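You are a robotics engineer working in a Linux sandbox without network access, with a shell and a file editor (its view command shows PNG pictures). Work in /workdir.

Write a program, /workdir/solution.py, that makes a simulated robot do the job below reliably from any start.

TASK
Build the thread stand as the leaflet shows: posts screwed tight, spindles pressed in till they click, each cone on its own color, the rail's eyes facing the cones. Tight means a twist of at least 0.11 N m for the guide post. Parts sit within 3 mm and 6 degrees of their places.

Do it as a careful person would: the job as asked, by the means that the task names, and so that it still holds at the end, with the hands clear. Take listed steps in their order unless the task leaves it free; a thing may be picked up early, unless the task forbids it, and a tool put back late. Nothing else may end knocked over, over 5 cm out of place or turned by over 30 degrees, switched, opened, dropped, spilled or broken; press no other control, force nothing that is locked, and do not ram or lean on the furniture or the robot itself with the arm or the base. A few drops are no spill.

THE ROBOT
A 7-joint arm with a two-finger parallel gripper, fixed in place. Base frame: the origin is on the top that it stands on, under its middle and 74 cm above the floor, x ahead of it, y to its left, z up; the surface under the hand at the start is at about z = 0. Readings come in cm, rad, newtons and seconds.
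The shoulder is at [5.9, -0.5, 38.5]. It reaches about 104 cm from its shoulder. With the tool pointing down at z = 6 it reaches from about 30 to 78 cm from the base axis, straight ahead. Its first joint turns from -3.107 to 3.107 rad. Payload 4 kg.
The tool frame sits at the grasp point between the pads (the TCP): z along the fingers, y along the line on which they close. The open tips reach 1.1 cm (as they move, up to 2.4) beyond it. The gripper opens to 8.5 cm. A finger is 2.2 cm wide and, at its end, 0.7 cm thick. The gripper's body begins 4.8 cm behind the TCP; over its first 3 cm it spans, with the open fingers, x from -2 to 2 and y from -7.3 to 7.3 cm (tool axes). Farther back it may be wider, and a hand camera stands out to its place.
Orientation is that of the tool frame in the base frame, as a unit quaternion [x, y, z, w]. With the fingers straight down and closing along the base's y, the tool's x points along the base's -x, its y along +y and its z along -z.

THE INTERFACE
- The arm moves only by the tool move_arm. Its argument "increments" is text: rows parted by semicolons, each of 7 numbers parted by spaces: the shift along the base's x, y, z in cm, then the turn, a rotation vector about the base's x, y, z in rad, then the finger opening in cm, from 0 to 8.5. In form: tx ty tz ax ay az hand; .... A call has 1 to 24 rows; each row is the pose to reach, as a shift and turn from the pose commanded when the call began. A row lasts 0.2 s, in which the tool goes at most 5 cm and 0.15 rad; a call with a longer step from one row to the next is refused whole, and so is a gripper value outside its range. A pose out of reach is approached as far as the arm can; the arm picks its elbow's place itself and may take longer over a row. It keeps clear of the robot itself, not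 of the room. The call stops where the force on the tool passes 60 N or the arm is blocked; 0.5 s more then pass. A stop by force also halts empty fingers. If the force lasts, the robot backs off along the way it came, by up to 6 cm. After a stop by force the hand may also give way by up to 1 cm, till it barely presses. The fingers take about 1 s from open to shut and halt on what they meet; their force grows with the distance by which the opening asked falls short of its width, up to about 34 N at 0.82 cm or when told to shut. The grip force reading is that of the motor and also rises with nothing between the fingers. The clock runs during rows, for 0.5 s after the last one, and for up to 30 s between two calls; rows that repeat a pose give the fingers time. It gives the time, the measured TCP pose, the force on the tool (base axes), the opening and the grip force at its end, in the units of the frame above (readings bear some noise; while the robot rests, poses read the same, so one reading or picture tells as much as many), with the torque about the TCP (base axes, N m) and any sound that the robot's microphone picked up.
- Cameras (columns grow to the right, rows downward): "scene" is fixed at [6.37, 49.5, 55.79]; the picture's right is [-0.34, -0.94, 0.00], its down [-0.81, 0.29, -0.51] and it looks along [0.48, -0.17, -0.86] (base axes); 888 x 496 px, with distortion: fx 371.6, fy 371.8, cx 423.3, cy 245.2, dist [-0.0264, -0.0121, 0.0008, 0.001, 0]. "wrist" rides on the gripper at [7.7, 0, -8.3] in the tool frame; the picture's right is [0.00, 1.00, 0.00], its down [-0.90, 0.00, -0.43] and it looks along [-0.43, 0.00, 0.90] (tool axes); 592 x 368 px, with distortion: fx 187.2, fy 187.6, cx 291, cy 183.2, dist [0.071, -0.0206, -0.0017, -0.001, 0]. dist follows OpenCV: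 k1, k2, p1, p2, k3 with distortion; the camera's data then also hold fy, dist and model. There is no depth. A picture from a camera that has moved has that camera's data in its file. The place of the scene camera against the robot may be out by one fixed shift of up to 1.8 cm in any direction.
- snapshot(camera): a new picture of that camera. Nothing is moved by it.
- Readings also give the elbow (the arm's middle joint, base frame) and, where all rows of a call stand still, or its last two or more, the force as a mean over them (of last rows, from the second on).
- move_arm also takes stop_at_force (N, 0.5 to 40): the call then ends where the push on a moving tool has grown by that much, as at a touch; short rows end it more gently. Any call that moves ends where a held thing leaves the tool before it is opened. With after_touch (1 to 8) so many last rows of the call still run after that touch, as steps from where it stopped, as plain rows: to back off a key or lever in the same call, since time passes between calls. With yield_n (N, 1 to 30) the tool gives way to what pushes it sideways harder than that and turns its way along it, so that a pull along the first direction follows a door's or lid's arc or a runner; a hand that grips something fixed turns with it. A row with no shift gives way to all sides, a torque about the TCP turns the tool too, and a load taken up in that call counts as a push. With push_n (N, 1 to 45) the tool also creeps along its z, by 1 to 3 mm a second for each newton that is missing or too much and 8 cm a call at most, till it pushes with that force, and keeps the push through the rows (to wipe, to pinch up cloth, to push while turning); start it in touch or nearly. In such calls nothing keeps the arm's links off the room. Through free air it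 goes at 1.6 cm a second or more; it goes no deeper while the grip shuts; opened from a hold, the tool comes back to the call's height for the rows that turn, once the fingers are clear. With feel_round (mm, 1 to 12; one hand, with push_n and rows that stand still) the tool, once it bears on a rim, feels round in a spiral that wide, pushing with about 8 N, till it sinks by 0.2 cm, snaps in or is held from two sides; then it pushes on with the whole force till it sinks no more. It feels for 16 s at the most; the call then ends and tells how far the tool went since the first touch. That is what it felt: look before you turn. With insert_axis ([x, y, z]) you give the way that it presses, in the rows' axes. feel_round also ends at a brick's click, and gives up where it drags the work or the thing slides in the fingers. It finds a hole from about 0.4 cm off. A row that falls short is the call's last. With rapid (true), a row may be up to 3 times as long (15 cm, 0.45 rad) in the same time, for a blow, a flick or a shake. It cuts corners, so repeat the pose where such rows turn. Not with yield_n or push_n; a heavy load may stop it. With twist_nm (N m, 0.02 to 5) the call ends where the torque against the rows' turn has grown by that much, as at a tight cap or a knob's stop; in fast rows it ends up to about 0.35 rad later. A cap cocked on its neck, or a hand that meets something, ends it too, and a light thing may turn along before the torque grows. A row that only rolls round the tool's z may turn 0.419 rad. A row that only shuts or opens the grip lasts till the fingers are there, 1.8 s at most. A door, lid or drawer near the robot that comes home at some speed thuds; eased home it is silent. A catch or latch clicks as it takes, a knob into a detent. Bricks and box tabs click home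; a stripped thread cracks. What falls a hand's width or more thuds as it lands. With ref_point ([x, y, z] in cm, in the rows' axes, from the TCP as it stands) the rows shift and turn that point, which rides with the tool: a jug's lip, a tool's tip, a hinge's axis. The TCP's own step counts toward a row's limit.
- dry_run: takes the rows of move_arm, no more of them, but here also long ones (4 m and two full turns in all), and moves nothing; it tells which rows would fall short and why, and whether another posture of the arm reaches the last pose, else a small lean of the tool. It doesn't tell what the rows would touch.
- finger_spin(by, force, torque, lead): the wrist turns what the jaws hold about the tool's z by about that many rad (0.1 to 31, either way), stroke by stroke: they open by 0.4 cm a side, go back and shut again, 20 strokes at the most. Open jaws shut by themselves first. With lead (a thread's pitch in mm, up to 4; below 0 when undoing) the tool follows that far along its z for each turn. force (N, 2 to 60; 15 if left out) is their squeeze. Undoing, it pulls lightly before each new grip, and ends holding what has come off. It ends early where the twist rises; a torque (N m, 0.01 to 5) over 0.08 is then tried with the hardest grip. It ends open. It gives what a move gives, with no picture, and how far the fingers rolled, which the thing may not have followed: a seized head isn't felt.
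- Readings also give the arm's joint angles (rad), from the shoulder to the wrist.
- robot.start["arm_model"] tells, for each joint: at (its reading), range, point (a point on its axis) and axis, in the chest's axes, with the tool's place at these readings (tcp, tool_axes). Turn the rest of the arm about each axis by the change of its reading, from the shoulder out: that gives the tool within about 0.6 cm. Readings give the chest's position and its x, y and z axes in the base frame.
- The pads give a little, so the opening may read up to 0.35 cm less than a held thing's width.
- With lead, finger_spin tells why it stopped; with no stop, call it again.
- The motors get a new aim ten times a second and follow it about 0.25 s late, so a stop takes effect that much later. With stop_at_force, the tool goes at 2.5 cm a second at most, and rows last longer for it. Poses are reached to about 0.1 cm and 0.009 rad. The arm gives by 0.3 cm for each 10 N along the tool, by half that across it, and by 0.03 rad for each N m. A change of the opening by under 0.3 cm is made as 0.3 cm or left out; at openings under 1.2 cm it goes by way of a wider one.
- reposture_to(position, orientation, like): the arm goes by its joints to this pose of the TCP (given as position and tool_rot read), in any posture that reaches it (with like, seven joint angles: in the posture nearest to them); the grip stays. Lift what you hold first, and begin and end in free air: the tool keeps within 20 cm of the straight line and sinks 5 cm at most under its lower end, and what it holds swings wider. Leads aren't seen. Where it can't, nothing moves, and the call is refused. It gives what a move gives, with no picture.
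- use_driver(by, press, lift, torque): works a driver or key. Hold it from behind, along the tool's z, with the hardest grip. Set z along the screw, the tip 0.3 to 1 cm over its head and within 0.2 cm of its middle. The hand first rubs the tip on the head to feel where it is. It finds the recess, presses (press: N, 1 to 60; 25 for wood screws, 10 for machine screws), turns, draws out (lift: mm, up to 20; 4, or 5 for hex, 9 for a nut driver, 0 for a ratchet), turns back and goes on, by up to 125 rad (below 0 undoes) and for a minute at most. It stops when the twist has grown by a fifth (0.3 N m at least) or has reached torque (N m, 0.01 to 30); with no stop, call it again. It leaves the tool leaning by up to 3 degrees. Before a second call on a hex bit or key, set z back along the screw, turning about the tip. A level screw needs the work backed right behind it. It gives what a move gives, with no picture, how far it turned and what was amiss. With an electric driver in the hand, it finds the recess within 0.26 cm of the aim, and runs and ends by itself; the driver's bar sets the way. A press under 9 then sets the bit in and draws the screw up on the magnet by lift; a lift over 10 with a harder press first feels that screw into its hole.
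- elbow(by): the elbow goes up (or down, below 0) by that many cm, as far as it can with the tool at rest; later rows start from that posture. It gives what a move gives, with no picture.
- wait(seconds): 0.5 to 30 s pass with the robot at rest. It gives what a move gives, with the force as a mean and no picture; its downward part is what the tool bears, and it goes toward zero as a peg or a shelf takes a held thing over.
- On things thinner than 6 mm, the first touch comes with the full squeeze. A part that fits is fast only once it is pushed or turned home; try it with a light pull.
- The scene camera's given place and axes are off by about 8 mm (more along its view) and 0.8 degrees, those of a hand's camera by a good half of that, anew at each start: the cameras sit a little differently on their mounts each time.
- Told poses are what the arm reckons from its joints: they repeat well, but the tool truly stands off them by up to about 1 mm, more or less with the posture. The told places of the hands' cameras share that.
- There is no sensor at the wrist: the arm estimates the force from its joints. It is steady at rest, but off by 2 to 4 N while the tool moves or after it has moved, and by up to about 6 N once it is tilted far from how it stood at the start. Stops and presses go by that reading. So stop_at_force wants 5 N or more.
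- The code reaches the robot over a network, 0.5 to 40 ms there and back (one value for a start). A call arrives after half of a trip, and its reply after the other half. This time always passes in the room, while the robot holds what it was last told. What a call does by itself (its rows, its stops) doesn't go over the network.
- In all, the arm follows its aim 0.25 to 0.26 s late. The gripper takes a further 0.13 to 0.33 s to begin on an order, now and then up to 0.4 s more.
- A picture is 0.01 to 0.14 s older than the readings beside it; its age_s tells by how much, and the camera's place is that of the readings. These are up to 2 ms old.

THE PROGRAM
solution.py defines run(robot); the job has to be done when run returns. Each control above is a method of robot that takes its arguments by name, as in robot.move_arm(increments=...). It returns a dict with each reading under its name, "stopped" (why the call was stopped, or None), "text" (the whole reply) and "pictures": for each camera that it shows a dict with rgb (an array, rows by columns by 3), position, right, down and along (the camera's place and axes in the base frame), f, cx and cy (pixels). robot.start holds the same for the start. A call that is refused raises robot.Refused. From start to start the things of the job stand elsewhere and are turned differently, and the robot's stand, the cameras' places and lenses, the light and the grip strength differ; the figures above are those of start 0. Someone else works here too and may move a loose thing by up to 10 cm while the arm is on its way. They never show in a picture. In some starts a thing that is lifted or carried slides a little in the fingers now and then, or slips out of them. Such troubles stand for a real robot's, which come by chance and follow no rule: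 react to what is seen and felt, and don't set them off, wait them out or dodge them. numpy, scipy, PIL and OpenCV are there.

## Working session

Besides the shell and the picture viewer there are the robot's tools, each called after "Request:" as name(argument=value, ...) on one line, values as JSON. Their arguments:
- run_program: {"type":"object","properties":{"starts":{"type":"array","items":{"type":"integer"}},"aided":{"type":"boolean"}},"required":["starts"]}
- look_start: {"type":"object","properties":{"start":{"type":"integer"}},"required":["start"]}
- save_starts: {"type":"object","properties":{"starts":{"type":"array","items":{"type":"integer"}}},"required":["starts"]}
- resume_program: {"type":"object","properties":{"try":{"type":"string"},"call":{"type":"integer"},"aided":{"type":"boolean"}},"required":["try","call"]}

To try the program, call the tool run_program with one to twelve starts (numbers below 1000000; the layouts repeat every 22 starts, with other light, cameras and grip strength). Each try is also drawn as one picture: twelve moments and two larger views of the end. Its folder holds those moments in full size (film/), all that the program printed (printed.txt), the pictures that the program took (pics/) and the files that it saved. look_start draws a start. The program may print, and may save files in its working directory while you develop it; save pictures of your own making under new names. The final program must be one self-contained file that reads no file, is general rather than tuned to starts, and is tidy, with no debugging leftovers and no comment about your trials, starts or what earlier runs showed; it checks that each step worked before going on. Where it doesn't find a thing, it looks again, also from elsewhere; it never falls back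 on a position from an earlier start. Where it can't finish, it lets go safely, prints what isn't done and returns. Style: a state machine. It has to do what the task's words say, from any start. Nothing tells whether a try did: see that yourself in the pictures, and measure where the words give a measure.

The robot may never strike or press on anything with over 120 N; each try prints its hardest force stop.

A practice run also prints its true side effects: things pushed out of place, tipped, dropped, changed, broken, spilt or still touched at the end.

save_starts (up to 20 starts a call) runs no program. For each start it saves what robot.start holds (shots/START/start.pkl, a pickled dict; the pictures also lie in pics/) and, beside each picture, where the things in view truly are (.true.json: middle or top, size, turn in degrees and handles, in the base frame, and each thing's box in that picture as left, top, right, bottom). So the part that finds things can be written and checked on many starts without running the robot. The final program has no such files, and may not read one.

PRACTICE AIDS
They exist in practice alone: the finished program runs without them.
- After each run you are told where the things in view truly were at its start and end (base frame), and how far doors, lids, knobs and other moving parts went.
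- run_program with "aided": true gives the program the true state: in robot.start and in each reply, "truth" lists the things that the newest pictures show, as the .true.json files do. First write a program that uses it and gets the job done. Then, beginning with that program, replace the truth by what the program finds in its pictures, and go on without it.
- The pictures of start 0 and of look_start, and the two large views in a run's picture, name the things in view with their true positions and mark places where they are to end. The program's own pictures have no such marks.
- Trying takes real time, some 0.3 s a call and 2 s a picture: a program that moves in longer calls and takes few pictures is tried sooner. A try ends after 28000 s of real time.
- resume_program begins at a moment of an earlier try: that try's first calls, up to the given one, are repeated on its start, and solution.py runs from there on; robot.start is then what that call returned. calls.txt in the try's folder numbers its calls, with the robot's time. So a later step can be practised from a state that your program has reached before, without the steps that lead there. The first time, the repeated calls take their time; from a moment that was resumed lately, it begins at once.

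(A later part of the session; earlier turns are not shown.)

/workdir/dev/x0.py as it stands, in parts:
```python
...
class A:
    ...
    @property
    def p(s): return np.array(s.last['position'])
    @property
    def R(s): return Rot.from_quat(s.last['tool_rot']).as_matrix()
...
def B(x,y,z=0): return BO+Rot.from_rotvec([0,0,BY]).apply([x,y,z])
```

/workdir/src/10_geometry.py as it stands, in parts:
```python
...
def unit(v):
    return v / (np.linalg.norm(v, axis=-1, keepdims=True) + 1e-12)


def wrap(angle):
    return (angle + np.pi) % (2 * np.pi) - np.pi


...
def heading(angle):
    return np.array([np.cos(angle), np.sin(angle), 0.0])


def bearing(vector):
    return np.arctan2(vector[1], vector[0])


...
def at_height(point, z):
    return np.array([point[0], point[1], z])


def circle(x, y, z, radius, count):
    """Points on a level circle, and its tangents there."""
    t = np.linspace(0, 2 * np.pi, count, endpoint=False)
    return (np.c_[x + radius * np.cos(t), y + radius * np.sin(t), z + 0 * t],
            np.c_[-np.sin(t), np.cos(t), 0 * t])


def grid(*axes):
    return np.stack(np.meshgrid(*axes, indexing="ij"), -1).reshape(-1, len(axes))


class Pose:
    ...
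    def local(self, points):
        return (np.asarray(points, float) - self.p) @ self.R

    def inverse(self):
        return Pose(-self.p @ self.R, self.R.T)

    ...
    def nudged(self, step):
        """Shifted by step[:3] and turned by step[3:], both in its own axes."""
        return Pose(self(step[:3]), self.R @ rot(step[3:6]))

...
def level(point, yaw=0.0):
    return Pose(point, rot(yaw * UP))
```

View /workdir/v/a.png

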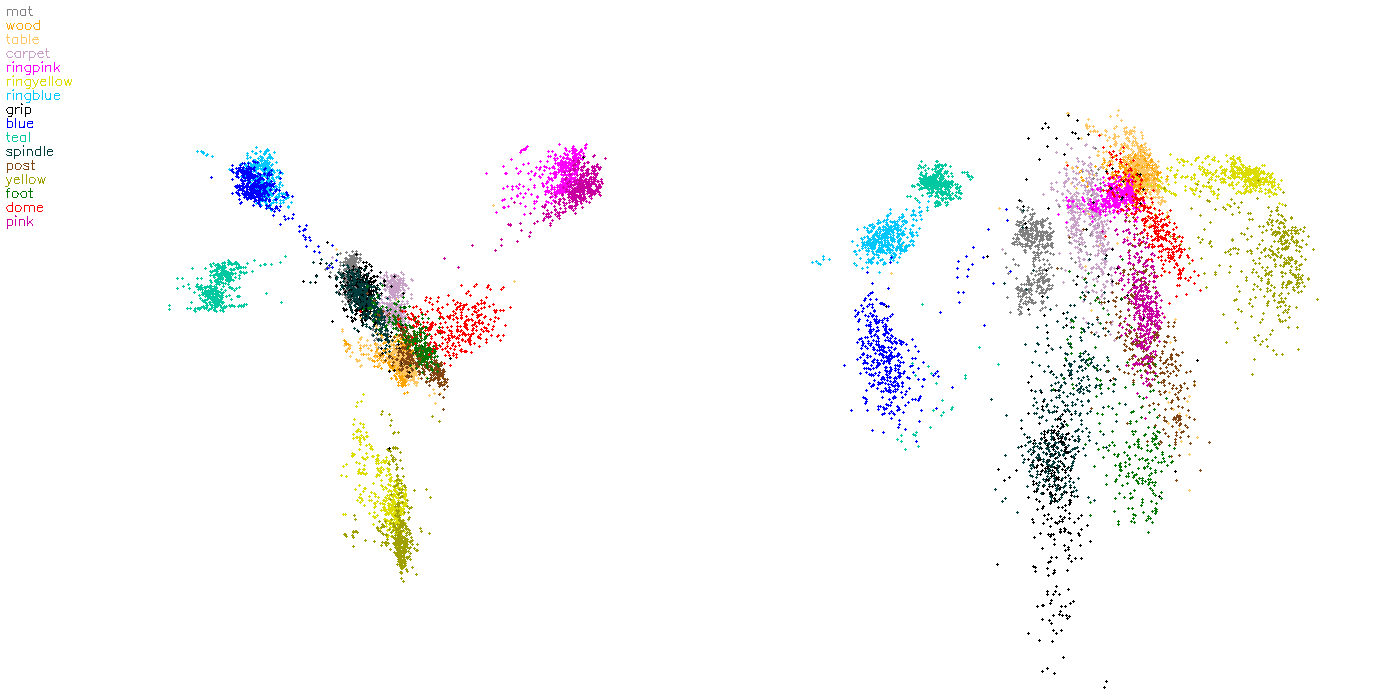

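```bash
cd /workdir; cat > src/20_shapes.py <<'E'

# ---------------------------------------------------------------- the things

MAT_TOP, HOLDER_TOP, BASE_TOP = 1.3, 2.7, 3.9
MAT_HALF = np.array([44.0, 19.0])
# The base's frame: origin in the yellow ring, x toward the brass ring, y toward the studs.
BOARD_MIDDLE, BOARD_HALF = np.array([3.3, 2.5]), np.array([16.5, 6.5])
RINGS = {"pink": (-8.2, 0.0), "yellow": (0.0, 0.0), "blue": (8.2, 0.0)}
RING_RADII = (2.105, 3.473)
STUDS = ((-10.2, 7.0), (10.2, 7.0))
STUD_HEIGHT = 1.2
BRASS_RING, BRASS_RADIUS, BRASS_HEIGHT = (16.2, 0.5), 2.75, 0.9


class Block:
    """A convex solid, given by its faces' normals and offsets in a frame."""

    def __init__(self, pose, normals, offsets):
        self.pose, self.normals, self.offsets = pose, np.array(normals, float), np.array(offsets, float)

    @classmethod
    def between(cls, pose, low, high):
        return cls(pose, np.vstack([np.eye(3), -np.eye(3)]), np.r_[high, -np.array(low)])

    def distance(self, points):
        return (self.pose.local(points) @ self.normals.T - self.offsets).max(-1)


class Lathe:
    """A round part along its z. The profile lists (height, radius, material above)."""

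    def __init__(self, profile, body, marks=()):
        self.h, self.r = np.array([row[:2] for row in profile], float).T
        self.h += 1e-4 * np.arange(len(profile))
        self.materials = [row[2] for row in profile]
        self.length = self.h[-1]
        self.body, self.marks = body, marks

    def radius(self, h):
        return np.interp(h, self.h, self.r)

    def distance(self, points):
        rho, h = np.hypot(points[..., 0], points[..., 1])[..., None], points[..., 2:]
        nearest = np.clip(h, self.h[:-1], self.h[1:])
        return np.hypot(np.maximum(rho - self.radius(nearest), 0), h - nearest).min(-1)

    def pieces(self):
        """Point sets whose hulls make up the part."""
        rims = [circle(0, 0, h, r, 14)[0] for h, r in zip(self.h, self.r)]
        return [np.vstack(pair) for pair in zip(rims, rims[1:])]

    def balls(self):
        """Rows of x, y, z, radius that fill the part."""
        if self.r.max() < 1:
            h = np.linspace(self.r[0], self.length - self.r[-1], 12)
            return np.c_[0 * h, 0 * h, h, self.radius(h)]
        rims = [circle(0, 0, h, self.radius(h) - 0.5, 10)[0] for h in np.linspace(0.5, self.length - 0.6, 4)]
        return np.c_[np.vstack(rims), np.full(40, 0.5)]

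    def hides(self, points, directions):
        steps = np.geomspace(0.12, self.length, 22)[:, None, None]
        q = points + steps * directions
        within = (q[..., 2] > 0) & (q[..., 2] < self.length)
        return (within & (np.hypot(q[..., 0], q[..., 1]) < self.radius(q[..., 2]) - 0.015)).any(0)

    def edges(self, eye):
        """Edge points seen from the eye: (points, tangents, ways out, material within)."""
        rows = []
        rho, phi = np.hypot(*eye[:2]), bearing(eye)
        for i, material in enumerate(self.materials[:-1]):
            rise, flare = self.h[i + 1] - self.h[i], self.r[i + 1] - self.r[i]
            cosine = (self.r[i] + flare / rise * (eye[2] - self.h[i])) / (rho + 1e-9)
            if rise > 0.5 and abs(cosine) < 1:
                for side in (-1, 1):
                    out = heading(phi + side * np.arccos(cosine))
                    for t in np.linspace(0.1, 0.9, int(3 + 1.5 * rise)):
                        rows.append((out * (self.r[i] + t * flare) + UP * (self.h[i] + t * rise),
                                     out * flare + UP * rise, out, material))
        for i, (h, r) in enumerate(zip(self.h, self.r)):
            lean = UP * np.sign(h - self.length / 2) * 0.7
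            material = self.materials[min(i, len(self.h) - 2)]
            rows += [(p, t, np.cross(t, UP) + lean, material) for p, t in zip(*circle(0, 0, h, r, 28))]
        outline = len(rows)
        for h, r, side, material in self.marks:
            rows += [(p, t, side * np.cross(t, UP), material) for p, t in zip(*circle(0, 0, h, r, 16))]
        points, tangents, outs, materials = map(np.array, zip(*rows))
        to_eye = unit(eye - points)
        keep = ~self.hides(points, to_eye)
        keep[:outline] &= ~self.hides(points, -to_eye)[:outline]
        return points[keep], tangents[keep], outs[keep], materials[keep]


class Bar:
    """The rail: z along it, x toward its eyes, y along its two holes."""

    length, half = 23.2, np.array([1.2, 0.65])
    holes, eyes = (1.4, 21.8), (3.4, 11.6, 19.8)
    body = (0.0, 23.2, ("teal",))

    def __init__(self):
        self.block = Block.between(Pose([0, 0, 0]), [*-self.half, 0], [*self.half, self.length])

    def radius(self, h):
        return np.full_like(h, 1.1, float)

    def distance(self, points):
        eyes = [np.linalg.norm(points - [2.2, 0, h], axis=-1) - 1.0 for h in self.eyes]
        return np.min([self.block.distance(points), *eyes], 0)

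    def pieces(self):
        return [grid(self.half[0] * np.array([-1, 1]), self.half[1] * np.array([-1, 1]), [h, h + self.length / 4])
                for h in np.arange(4) * self.length / 4]

    def balls(self):
        centres = np.vstack([grid([-0.55, 0.55], [0], np.linspace(0.65, self.length - 0.65, 16)),
                             grid([2.5], [0], self.eyes)])
        return np.c_[centres, np.full(len(centres), 0.65)]

    def edges(self, eye):
        axes, half = np.eye(3), np.r_[self.half, self.length / 2]
        middle, rows = UP * half[2], []
        for a, b, along in ((0, 1, 2), (0, 2, 1), (1, 2, 0)):
            for sa, sb in grid([-1, 1], [-1, 1]):
                corner = middle + sa * half[a] * axes[a] + sb * half[b] * axes[b]
                if (sa * (eye - corner)[a] > 0) != (sb * (eye - corner)[b] > 0):
                    rows += [(corner + t * half[along] * axes[along], axes[along], sa * axes[a] + sb * axes[b], "teal")
                             for t in np.linspace(-0.85, 0.85, 30 if along == 2 else 6)]
        face = np.sign(eye[1]) * half[1]
        for h in self.holes:
            for p, t in zip(*circle(0, 0, 0, 0.45, 12)):
                rows.append(([p[0], face, h + p[1]], [t[0], 0, t[1]], [-p[0], 0, -p[1]], "any"))
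        return tuple(map(np.array, zip(*rows)))


class Board:
    """The base's markings, as edges to measure it by."""

    def edges(self, eye):
        rows = []
        for colour, (x, y) in RINGS.items():
            for radius, side in zip(RING_RADII, (-1, 1)):
                rows += [(p, t, side * np.cross(t, UP), colour) for p, t in zip(*circle(x, y, 0, radius, 36))]
        for a in (0, 1):
            for side in (-1, 1):
                out, along = side * np.eye(3)[a], np.eye(3)[1 - a]
                edge = np.r_[BOARD_MIDDLE, 0] + out * BOARD_HALF[a]
                if (eye - edge) @ out < -0.5:
                    rows += [(edge + t * BOARD_HALF[1 - a] * along, along, out, "wood")
                             for t in np.linspace(-0.9, 0.9, int(2 * BOARD_HALF[1 - a]))]
        return tuple(map(np.array, zip(*rows)))


def cone_shape(colour):
    return Lathe([(0, 2.68, "any"), (0.2, 2.68, "any"), (0.2, 2.55, colour), (7.6, 2.03, colour), (8.4, 1.4, colour),
                  (8.4, 1.0, "any"), (9.4, 1.0, "any")], body=(0.8, 7.6, (colour,)), marks=[(9.4, 0.65, -1, "white")])


POST = Lathe([(0, 0.9, "brown"), (14.4, 0.9, "brown"), (14.4, 0.35, "any"), (15.8, 0.35, "any"), (16, 0.2, "any")],
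             body=(0.0, 14.4, ("brown",)))
SPINDLE = Lathe([(0, 0.4, "black"), (1.3, 0.4, "black"), (1.3, 0.8, "black"), (3.0, 0.8, "black"), (3.3, 0.5, "black"),
                 (8.0, 0.5, "black"), (8.3, 0.3, "black")], body=(1.3, 8.3, ("black",)))
CUSHION = Lathe([(0, 2.18, "any"), (2.0, 2.18, "any"), (3.0, 1.9, "any"), (3.7, 1.25, "any"), (4.1, 0.3, "any")],
                body=(0.3, 3.6, ("brown", "red")))
RAIL, BOARD = Bar(), Board()


def fingertip(opening):
    """How far the fingertips reach beyond the TCP."""
    return 2.4 - 0.093 * max(opening / 2 - 0.5, 0) ** 2


def hand_pieces(opening):
    """Point sets, in the tool's frame, whose hulls cover the hand in the wrist camera's picture."""
    y, z = opening / 2, fingertip(opening)
    pieces = [grid([-3.9, 3.9], [-2, 2], [-9.5, -7.5]), grid([-3.3, 3.3], [-4, 4], [-9.5, -7])]
    for side in ([1, 1, 1], [1, -1, 1]):
        pad = grid([-1.1, 1.1], [y, y + 0.75], [z - 3.8, z])
        back = np.vstack([grid([-0.8, 0.8], [y + 0.7], [z - 0.5]), grid([-0.8, 0.8], [y + 0.5, y + 1.5], [z - 3.8])])
        joint = np.vstack([grid([-2, 2], [y, y + 1.3], [z - 3.9]), grid([-2, 2], [y - 0.2, y + 3.2], [z - 5.2])])
        pieces += [side * pad, side * back, side * np.vstack([joint, grid([-2, 2], [0.6, 7.3], [-8.5])])]
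    return pieces


def hand_balls(opening):
    """Rows of x, y, z, radius that fill the hand and the wrist, in the tool's frame."""
    y, z = opening / 2, fingertip(opening)
    half = [(x, y + 0.38, z - back, 0.42) for x in (-0.7, 0, 0.7) for back in (0.4, 1.2, 2.2)]
    half += [(x, y + 0.8, z - 3.2, 0.8) for x in (-0.5, 0.5)]
    half += [(x, y + out, z - 5.0, 1.1) for x in (-1, 1) for out in (0.8, 2.2)]
    half += [(x, (y + 2.2 + 5.6) / 2 + 0.3, (z - 5.0 - 7.5) / 2, 1.3) for x in (-0.8, 0.8)]
    half += [(x, 5.4 + 0.15 * y, -7.8, 1.4) for x in (-0.7, 0.7)]
    body = [(0, 0, -10.5, 4.3), (0, 0, -14, 4.5), (0, 0, -18, 5), (0, 0, -22, 5), (0, 0, -26.5, 5.2), (0, 0, -31, 6),
            (5, 0, -10.5, 2.3), (8.2, -1.2, -9.8, 2.1), (8.2, 1.2, -9.8, 2.1),
            (5.5, -2.5, -18, 3), (5.5, 2.5, -18, 3)]
    return np.vstack([half, np.array(half) * [1, -1, 1, 1], body])

E
cat > src/30_vision.py <<'E'

# ---------------------------------------------------------------- pictures

# Mean and spread of log(red/green), log(blue/green) and log(brightness), all relative to the mat.
MATERIALS = {
    "mat": ((0.0, 0.0, -0.03), (0.055, 0.065, 0.24)),
    "wood": ((0.16, -0.28, 0.15), (0.08, 0.09, 0.24)),
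    "carpet": ((0.14, -0.10, 0.0), (0.05, 0.06, 0.25)),
    "white": ((0.04, -0.11, 0.42), (0.06, 0.07, 0.16)),
    "pink": ((0.74, 0.32, -0.15), (0.20, 0.13, 0.45)),
    "yellow": ((0.13, -0.82, 0.0), (0.10, 0.22, 0.40)),
    "blue": ((-0.33, 0.33, -0.35), (0.11, 0.12, 0.45)),
    "teal": ((-0.46, -0.03, -0.05), (0.13, 0.08, 0.45)),
    "black": ((0.04, -0.08, -1.0), (0.07, 0.09, 0.32)),
    "brown": ((0.25, -0.27, -0.68), (0.08, 0.09, 0.28)),
    "red": ((0.42, -0.17, -0.05), (0.11, 0.10, 0.30)),
}


def look_up(image, pixels):
    """The image's values at pixel positions of any array shape."""
    rows, columns = pixels[..., 1].round().astype(int), pixels[..., 0].round().astype(int)
    return image[rows.clip(0, image.shape[0] - 1), columns.clip(0, image.shape[1] - 1)]


class View:
    """One picture with its camera. The mount is the camera's true place relative to the told one."""

    def __init__(self, picture, mount, tool=None, opening=None):
        self.rgb = picture["rgb"].astype(np.float32)
        u, _, vt = np.linalg.svd(np.column_stack([picture["right"], picture["down"], picture["along"]]))
        self.told = Pose(picture["position"], u @ vt)
        self.focal = np.array([picture["f"], picture.get("fy", picture["f"])])
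        self.centre = np.array([picture["cx"], picture["cy"]])
        self.distortion = np.array(picture.get("dist", np.zeros(5)))[:4]
        self.tool, self.opening = tool, opening
        logs = np.log(cv2.GaussianBlur(self.rgb, (0, 0), 0.6) + 10)
        self.colour = np.dstack([logs[..., 0] - logs[..., 1], logs[..., 2] - logs[..., 1], logs.mean(-1)])
        self.shares = {}
        self.remount(mount)

    def remount(self, mount):
        self.pose = self.told.nudged(mount)
        self.hand = self.paint([self.tool(piece) for piece in hand_pieces(self.opening)] if self.tool else [], 2)

    def project(self, points, pose=None):
        """Pixel positions of points, and whether they lie in the picture."""
        q = (pose or self.pose).local(points)
        x, y = np.moveaxis(q[..., :2] / np.maximum(q[..., 2:], 0.05), -1, 0)
        k1, k2, p1, p2 = self.distortion
        r = np.minimum(x * x + y * y, 3.3)
        gain = 1 + k1 * r + k2 * r * r
        pixels = self.centre + self.focal * np.stack([x * gain + 2 * p1 * x * y + p2 * (r + 2 * x * x),
                                                      y * gain + 2 * p2 * x * y + p1 * (r + 2 * y * y)], -1)
        limit = np.array(self.rgb.shape[1::-1]) - 4
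        return pixels, (r < 3.3) & (pixels > 3).all(-1) & (pixels < limit).all(-1)

    def paint(self, pieces, margin):
        """A mask of the hulls of these point sets."""
        mask = np.zeros(self.rgb.shape[:2], np.uint8)
        for piece in pieces:
            ahead = piece[self.pose.local(piece)[:, 2] > 0.3]
            if len(ahead) > 2:
                pixels = self.project(ahead)[0].clip(-3000, 3000)
                cv2.fillConvexPoly(mask, cv2.convexHull(pixels.round().astype(np.int32)), 1)
        return cv2.dilate(mask, np.ones((2 * margin + 1,) * 2, np.uint8)) > 0

    def cover(self, parts):
        """A mask of what the hand and these parts hide."""
        return self.hand | self.paint([part.pose(piece) for part in parts for piece in part.shape.pieces()], 1)

    def sample(self, image, points, cover=None):
        """The image's values at points, and whether these are in plain sight."""
        pixels, inside = self.project(points)
        return look_up(image, pixels), inside & ~look_up(self.hand if cover is None else cover, pixels)

    def classify(self, mat_colour):
        """Works out each pixel's share of every material."""
        colour = self.colour - np.float32(mat_colour)
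        odds = np.array([np.exp(-0.5 * (((colour - np.float32(mean)) / np.float32(spread)) ** 2).sum(-1).clip(0, 60))
                         for mean, spread in MATERIALS.values()])
        self.shares = dict(zip(MATERIALS, (odds / (odds.sum(0) + 1e-7)).astype(np.float16)))
        self.shares["red"] = cv2.morphologyEx(self.shares["red"].astype(np.float32), cv2.MORPH_CLOSE, np.ones((7, 7)))

    def share(self, materials):
        return np.minimum(sum(self.shares[m].astype(np.float32) for m in materials), 1)

    def find_edges(self, shape, pose, cover, reach, floor=-np.inf):
        """Looks for a shape's edges within reach (pixels) of where the pose puts them.

        Gives the edge points in the shape's frame, the pixels found, their normals, and how many were in sight.
        """
        points, tangents, outs, materials = shape.edges(pose.local(self.pose.p))
        pixels, keep = self.project(pose(points))
        along = unit(self.project(pose(points + 0.01 * unit(tangents)))[0] - pixels)
        normals = along[:, ::-1] * [1, -1]
        normals *= np.sign(((self.project(pose(points + 0.01 * outs))[0] - pixels) * normals).sum(-1))[:, None]
        steps = np.arange(-reach - 2, reach + 2.01, 0.25)
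        lines = pixels[:, None] + steps[:, None] * normals[:, None]
        keep &= ~look_up(cover, lines[:, np.abs(steps) <= 2]).any(-1) & (pose(points)[:, 2] > floor)
        if not keep.any():
            return points[keep], pixels[keep], normals[keep], 0
        points, pixels, normals, materials, lines = (a[keep] for a in (points, pixels, normals, materials, lines))
        profiles = cv2.remap(self.rgb, lines.astype(np.float32), None, cv2.INTER_LINEAR, borderMode=cv2.BORDER_REPLICATE)
        slope = 4 * np.linalg.norm(gaussian_filter1d(profiles, 3, axis=1, order=1, mode="nearest"), axis=-1)
        weight = np.ones_like(slope)
        for material in set(materials) & set(self.shares):
            rows = materials == material
            share = look_up(self.shares[material], lines[rows]).astype(np.float32)
            weight[rows] = (-14 * gaussian_filter1d(share, 5, axis=1, order=1, mode="nearest")).clip(0.03, 1)
        weight *= (np.abs(steps) <= reach) * np.exp(-0.5 * (steps / reach) ** 2) * ~look_up(cover, lines)
        peak = np.zeros_like(slope, bool)
        peak[:, 1:-1] = (slope[:, 1:-1] >= slope[:, :-2]) & (slope[:, 1:-1] > slope[:, 2:])
        merit = slope * weight * peak
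        rows, best = np.arange(len(points)), merit.argmax(1).clip(1, len(steps) - 2)
        before, top, after = (slope[rows, best + k] for k in (-1, 0, 1))
        offset = steps[best] + 0.125 * ((before - after) / (before - 2 * top + after - 1e-9)).clip(-1, 1)
        found = (top > 4) & (merit[rows, best] > 1.2)
        return points[found], (pixels + offset[:, None] * normals)[found], normals[found], len(points)


class Freedom:
    """The ways a pose may be off: spreads of shift and turn along the axes of a frame, about its origin."""

    def __init__(self, frame, spreads):
        self.frame, self.spreads = frame, np.array(spreads, float)

    def apply(self, pose, amounts):
        return self.frame.nudged(amounts * self.spreads) @ self.frame.inverse() @ pose


def fit_edges(shape, pose, freedom, views, covers, reaches=(5, 3, 2), floor=-np.inf):
    """The pose that lays a shape's edges on the pictures', and the share of edges in sight that it meets."""
    amounts, met = np.zeros(6), 0.0
    for reach in reaches:
        found = [view.find_edges(shape, freedom.apply(pose, amounts), cover, reach, floor)
                 for view, cover in zip(views, covers)]

        def misses(trial):
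            moved = freedom.apply(pose, trial)
            return np.concatenate([((view.project(moved(points))[0] - pixels) * normals).sum(-1)
                                   for view, (points, pixels, normals, _) in zip(views, found)])

        counts = [len(f[0]) for f in found]
        if sum(counts) < 8:
            return pose, 0.0
        trust = np.repeat([100 / max(n, 25) for n in counts], counts)
        for _ in range(5):
            miss = misses(amounts)
            slopes = np.column_stack([(misses(amounts + 0.01 * e) - miss) / 0.01 for e in np.eye(6)])
            weights = trust / (1 + (miss / (0.25 * reach)) ** 2)
            amounts = amounts - np.linalg.solve(slopes.T @ (weights[:, None] * slopes) + np.eye(6),
                                                slopes.T @ (weights * miss) + amounts)
        met = (np.abs(misses(amounts)) < 0.8).sum() / sum(f[3] for f in found)
    return freedom.apply(pose, amounts), met


def likeness(shape, origins, axes, views, covers, floor=-np.inf):
    """For many poses of a part: how well its material fills its outline and stays out of the margin round it.

    Also gives how much of the part is in sight, summed over the views.
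    """
    low, high, materials = shape.body
    h = np.linspace(low + 0.3, high - 0.3, 8)
    r = shape.radius(h)[:, None]
    middles = origins[:, None] + h[:, None] * axes[:, None]
    sums = np.zeros((4, len(origins)))
    for view, cover in zip(views, covers):
        sight = middles - view.pose.p
        gap = 0.25 + 0.012 * np.linalg.norm(sight, axis=-1, keepdims=True)
        sight = unit(sight)
        across = unit(np.cross(axes[:, None], sight))
        ends = [middles[:, [i]] + way * (0.3 * axes[:, None] + np.cross(sight, across)[:, [i]] *
                                         (r[i] * np.abs((sight[:, [i]] * axes[:, None]).sum(-1, keepdims=True)) + 1.5 * gap[:, [i]]))
                for i, way in ((0, -1), (-1, 1))]
        within = np.hstack([middles + side * 0.55 * r * across for side in (-1, 1)])
        around = np.hstack([middles + side * (r + gap) * across for side in (-1, 1)] + 3 * ends)
        above = middles[..., 2] > floor
        share = view.share(materials)
        for row, probes in ((0, within), (2, around)):
            values, seen = view.sample(share, probes, cover)
            seen[:, :16] &= np.tile(above, 2)
            sums[row] += (values * seen).sum(-1)
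            sums[row + 1] += seen.sum(-1)
    return sums[0] / (sums[1] + 2) - sums[2] / (sums[3] + 1), sums[1] / 16


def improve_likeness(shape, pose, freedom, views, covers, floor=-np.inf):
    """The pose of best likeness nearby, by drawing poses ever closer round the best ones."""
    draws = np.random.default_rng(0)
    mean, spread = np.zeros(6), np.ones(6)
    origin, axis = freedom.frame.local(pose.p), pose.axis @ freedom.frame.R
    for _ in range(6):
        amounts = np.vstack([mean, mean + spread * draws.standard_normal((250, 6))])
        steps = amounts * freedom.spreads
        turns = Rotation.from_rotvec(steps[:, 3:])
        merit = likeness(shape, freedom.frame(turns.apply(origin) + steps[:, :3]), turns.apply(axis) @ freedom.frame.R.T,
                         views, covers, floor)[0] - 0.01 * (amounts ** 2).sum(-1)
        best = amounts[np.argsort(-merit)[:20]]
        mean, spread = best.mean(0), best.std(0) + 0.03
    return freedom.apply(pose, mean)


def floor_plan(views, images, frame, half, step):
    """What the views agree on over a level rectangle (rows along its x), NaN where none sees it."""
    xs, ys = (np.arange(-h, h + 1e-6, step) for h in half)
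    points = frame(grid(xs, ys, [0])).reshape(len(xs), len(ys), 3)
    layers = []
    for view, image in zip(views, images):
        values, seen = view.sample(image, points)
        layers.append(np.where(seen[..., None], values.reshape(*seen.shape, -1), np.nan))
    return np.ma.median(np.ma.masked_invalid(layers), axis=0).filled(np.nan).astype(np.float32)


def search_base(views, middle, radius):
    """The base's likeliest pose within a radius, by its pattern of colours, and how alike it is."""
    step = 0.5
    plan = floor_plan(views, [v.colour[..., :2] for v in views], level(at_height(middle, BASE_TOP)), [radius + 18] * 2, step)
    if np.isnan(plan).all():
        return None, 0.0
    plan = np.where(np.isnan(plan), np.nanmedian(plan, (0, 1)), plan)
    xs, ys = (np.arange(m - h - 1, m + h + 1.01, step) for m, h in zip(BOARD_MIDDLE, BOARD_HALF))
    cells = grid(xs, ys)
    pattern = np.zeros((len(cells), 2), np.float32)
    pattern[(np.abs(cells - BOARD_MIDDLE) < BOARD_HALF).all(-1)] = MATERIALS["wood"][0][:2]
    for colour, centre in RINGS.items():
        rho = np.linalg.norm(cells - centre, axis=-1)
        pattern[(rho > RING_RADII[0]) & (rho < RING_RADII[1])] = MATERIALS[colour][0][:2]
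    pattern = cv2.GaussianBlur(pattern.reshape(len(xs), len(ys), 2), (0, 0), 0.8)
    pivot, best = (len(plan) - 1) / 2, (None, 0.0)
    for yaw in np.arange(0, 360, 4) * DEG:
        turned = cv2.warpAffine(plan, cv2.getRotationMatrix2D((pivot, pivot), -yaw / DEG, 1), plan.shape[1::-1],
                                borderMode=cv2.BORDER_REPLICATE)
        _, alike, _, (column, row) = cv2.minMaxLoc(cv2.matchTemplate(turned, pattern, cv2.TM_CCOEFF_NORMED))
        if alike > best[1]:
            offset = [(row - pivot) * step - xs[0], (column - pivot) * step - ys[0], 0]
            best = level(at_height(middle, BASE_TOP), yaw) @ Pose(offset), alike
    return best


def calibrate(views, base):
    """The wrist camera's mount and the base's pose that agree best in all views, and the usual miss in pixels."""
    spreads = np.array([0.5, 0.5, 0.5, 0.01, 0.01, 0.01, 2, 2, 0.03, 0.1])
    x = np.zeros(10)

    def base_at(y):
        return base.nudged(np.r_[y[6:9] * spreads[6:9], 0, 0, y[9] * spreads[9]])

    for reach in (12, 8, 5, 3, 2, 2):
        found = [view.find_edges(BOARD, base_at(x), view.hand, reach) for view in views]

        def misses(y):
            return np.concatenate([((view.project(base_at(y)(points), view.told.nudged(y[:6] * spreads[:6]))[0] - pixels)
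                                    * normals).sum(-1) for view, (points, pixels, normals, _) in zip(views, found)] + [0.3 * y])

        x = least_squares(misses, x, loss="cauchy", f_scale=0.2 * reach, max_nfev=12).x
        for view in views:
            view.remount(x[:6] * spreads[:6])
    return x[:6] * spreads[:6], base_at(x), np.median(np.abs(misses(x)))

E
cat > dev/lib.py <<'E'
import sys,time,glob,pickle,json; sys.path.insert(0,'/workdir/dev')
for _f in sorted(glob.glob('/workdir/src/*.py')): exec(compile(open(_f).read(),_f,'exec'))
np.set_printoptions(suppress=True,precision=3,linewidth=200)
PAL=dict(mat=(120,130,150),wood=(230,190,130),carpet=(170,140,150),white=(255,255,255),pink=(255,0,200),yellow=(255,255,0),blue=(0,0,255),teal=(0,220,200),black=(0,0,0),brown=(110,50,0),red=(255,0,0))
def seg(v):
    im=sum(v.shares[k].astype(np.float32)[...,None]*PAL[k] for k in PAL)+np.maximum(1-sum(v.shares[k].astype(np.float32) for k in PAL),0)[...,None]*[0,255,0]
    im[v.hand]=im[v.hand]*.5+[0,60,0]; return im
def mont(f,ims,cols=3,sc=1):
    ims=[cv2.resize(np.clip(i,0,255).astype(np.uint8),None,fx=sc,fy=sc,interpolation=cv2.INTER_AREA if sc<1 else cv2.INTER_CUBIC) for i in ims]
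    h=max(i.shape[0] for i in ims); w=max(i.shape[1] for i in ims); ims=[np.pad(i,((0,h-i.shape[0]),(0,w-i.shape[1]),(0,0))) for i in ims]
    while len(ims)%cols: ims.append(ims[0]*0)
    cv2.imwrite(f,np.vstack([np.hstack(ims[i:i+cols]) for i in range(0,len(ims),cols)])[:,:,::-1])
def mkview(vv,mount=np.zeros(6)):
    l=vv['last']; return View(vv['pic'],mount,Pose(l['position'],Rotation.from_quat(l['tool_rot']).as_matrix()),l['grip_width'])
def truth_of(d):
    T={}
    for vv in d['views']+[d['start']]:
        for t in vv['truth']: T[t['name'],tuple(t['centre'])]=t
    return list(T.values())
E
cat > /tmp/t1.py <<'E'
exec(open('/workdir/dev/lib.py').read()); from d0 import DS
ims=[];out={}
for s,d in sorted(DS.items()):
    T=truth_of(d); b=[t for t in T if 'base' in t['name']][0]; B=level([*b['centre'][:2],3.9],b['yaw']*DEG)@Pose([-3.3,-2.5,0])
    vs=[mkview(v) for v in d['views']]; st=d['start']; t0=time.time()
    sc=View(st['pictures']['scene'],np.zeros(6)); w0=mkview(dict(pic=st['pictures']['wrist'],last=st))
    o=[]
    for V in ([sc],[w0],vs[:1],vs[:3]):
        P,a=search_base(V,np.array([45,30,0]),40); o.append(f'{a:.2f} {np.linalg.norm(P.p-B.p):.1f} {wrap(P.yaw-B.yaw)/DEG:.0f}')
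    t1=time.time()
    pts=P(np.vstack([grid(np.arange(-14,21,1.),[-6,-7,11,12],[-2.6])]))
    c=np.vstack([(lambda a,b:a[b])(*v.sample(v.colour,pts)) for v in vs[:3]]); tint=np.median(c,0)
    m=[t for t in T if 'project' in t['name']][0]; M=level([*m['centre'][:2],1.3],m['yaw']*DEG); cs=[]
    for v in vs:
        c,ok=v.sample(v.colour,M(grid(np.arange(-42,42,1.),np.arange(-17,17,1.),[0]))); c=c[ok&(abs(c[:,:2]-tint[:2])<.08).all(1)]
        cs.append(np.median(c,0)); v.classify(cs[-1])
    t2=time.time(); mount,base,res=calibrate(vs,P); out[s]=(mount,base.p,base.yaw,cs)
    print(s,o,tint,np.std(cs,0),mount,base.p-B.p,round(wrap(base.yaw-B.yaw)/DEG,2),round(res,3),f'{t1-t0:.1f} {t2-t1:.1f} {time.time()-t2:.1f}')
    if s in(0,23,31,12): ims+=[vs[2].rgb,seg(vs[2]),seg(vs[6])]
pickle.dump(out,open('/workdir/dev/cal.pkl','wb')); mont('/workdir/v/a.png',ims,3,.9)
E
export OMP_NUM_THREADS=1; python3 /tmp/t1.py
```

```text
0 ['0.93 1.3 1', '0.44 0.1 -3', '0.93 0.6 1', '0.95 0.6 1'] [-0.046  0.019  4.834] [0.002 0.003 0.051] [ 0.034  0.046  0.225 -0.001  0.007  0.002] [-0.187 -0.132 -0.149] 0.49 0.176 1.4 1.9 0.9
1 ['0.90 1.2 -3', '0.81 0.4 1', '0.91 0.7 1', '0.96 0.3 1'] [-0.001  0.03   5.021] [0.001 0.002 0.05 ] [-0.078 -0.249 -0.809 -0.004 -0.008 -0.   ] [-0.008 -0.047 -0.063] 0.25 0.114 1.5 1.7 0.9
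2 ['0.91 0.5 2', '0.92 0.5 2', '0.84 0.6 2', '0.96 0.6 2'] [-0.054  0.097  4.949] [0.002 0.003 0.039] [ 0.125 -0.202 -0.039 -0.     0.006  0.004] [-0.087 -0.11  -0.099] 0.46 0.182 1.5 1.8 1.1
8 ['0.88 2.6 0', '0.59 0.6 0', '0.95 0.2 0', '0.94 0.3 0'] [-0.1    0.063  4.972] [0.001 0.002 0.045] [ 0.019 -0.437  0.339 -0.006 -0.001 -0.003] [ 0.051 -0.014 -0.015] -0.44 0.127 1.5 1.8 1.0
12 ['0.93 1.3 2', '0.53 9.1 70', '0.92 0.9 -2', '0.94 0.6 2'] [-0.041  0.007  5.063] [0.002 0.002 0.041] [ 0.022 -0.075 -0.254 -0.008 -0.008 -0.002] [ 0.157 -0.039 -0.01 ] 0.17 0.17 1.4 1.7 0.9
15 ['0.87 3.6 2', '0.87 0.7 2', '0.91 0.1 2', '0.95 0.1 2'] [0.019 0.027 5.111] [0.001 0.001 0.046] [ 0.166 -0.048 -0.168 -0.001  0.     0.003] [ 0.191 -0.018 -0.036] 0.43 0.161 1.4 1.7 0.9
17 ['0.95 0.9 0', '0.95 0.3 0', '0.87 0.2 0', '0.95 0.4 0'] [-0.001 -0.021  4.993] [0.001 0.001 0.038] [-0.232  0.172  0.019 -0.004  0.    -0.001] [-0.095 -0.013  0.001] -0.35 0.125 1.4 1.8 0.9
18 ['0.95 1.6 0', '0.95 1.2 0', '0.90 1.4 0', '0.93 1.0 0'] [-0.002  0.023  4.996] [0.001 0.001 0.06 ] [ 0.148  0.644  0.607 -0.006  0.005 -0.004] [ 0.182  0.013 -0.153] 0.07 0.176 1.4 1.8 1.0
23 ['0.91 2.1 1', '0.58 0.4 1', '0.87 0.8 1', '0.91 0.4 1'] [-0.031 -0.002  5.292] [0.001 0.001 0.058] [-0.114 -0.64  -0.239 -0.006 -0.001  0.007] [-0.059  0.006 -0.058] 0.28 0.137 1.4 1.7 1.0
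26 ['0.91 1.1 1', '0.93 0.8 1', '0.94 0.5 1', '0.96 0.5 1'] [-0.049  0.009  4.807] [0.001 0.002 0.037] [ 0.206  0.114 -0.363 -0.001  0.003 -0.   ] [-0.123  0.051 -0.07 ] 0.07 0.155 1.4 1.8 1.0
31 ['0.91 1.3 1', '0.90 1.2 1', '0.94 0.6 1', '0.97 0.6 1'] [-0.145  0.128  4.956] [0.001 0.001 0.085] [ 0.176  0.231  0.051 -0.006  0.005  0.012] [-0.038 -0.034 -0.059] -0.05 0.157 1.5 1.7 1.0
33 ['0.95 0.7 2', '0.89 0.8 2', '0.83 0.3 2', '0.93 0.6 2'] [-0.047  0.003  4.892] [0.001 0.002 0.073] [-0.015  0.245 -0.234  0.004  0.007  0.005] [ 0.097 -0.033 -0.036] 0.26 0.117 1.4 1.7 0.9
```

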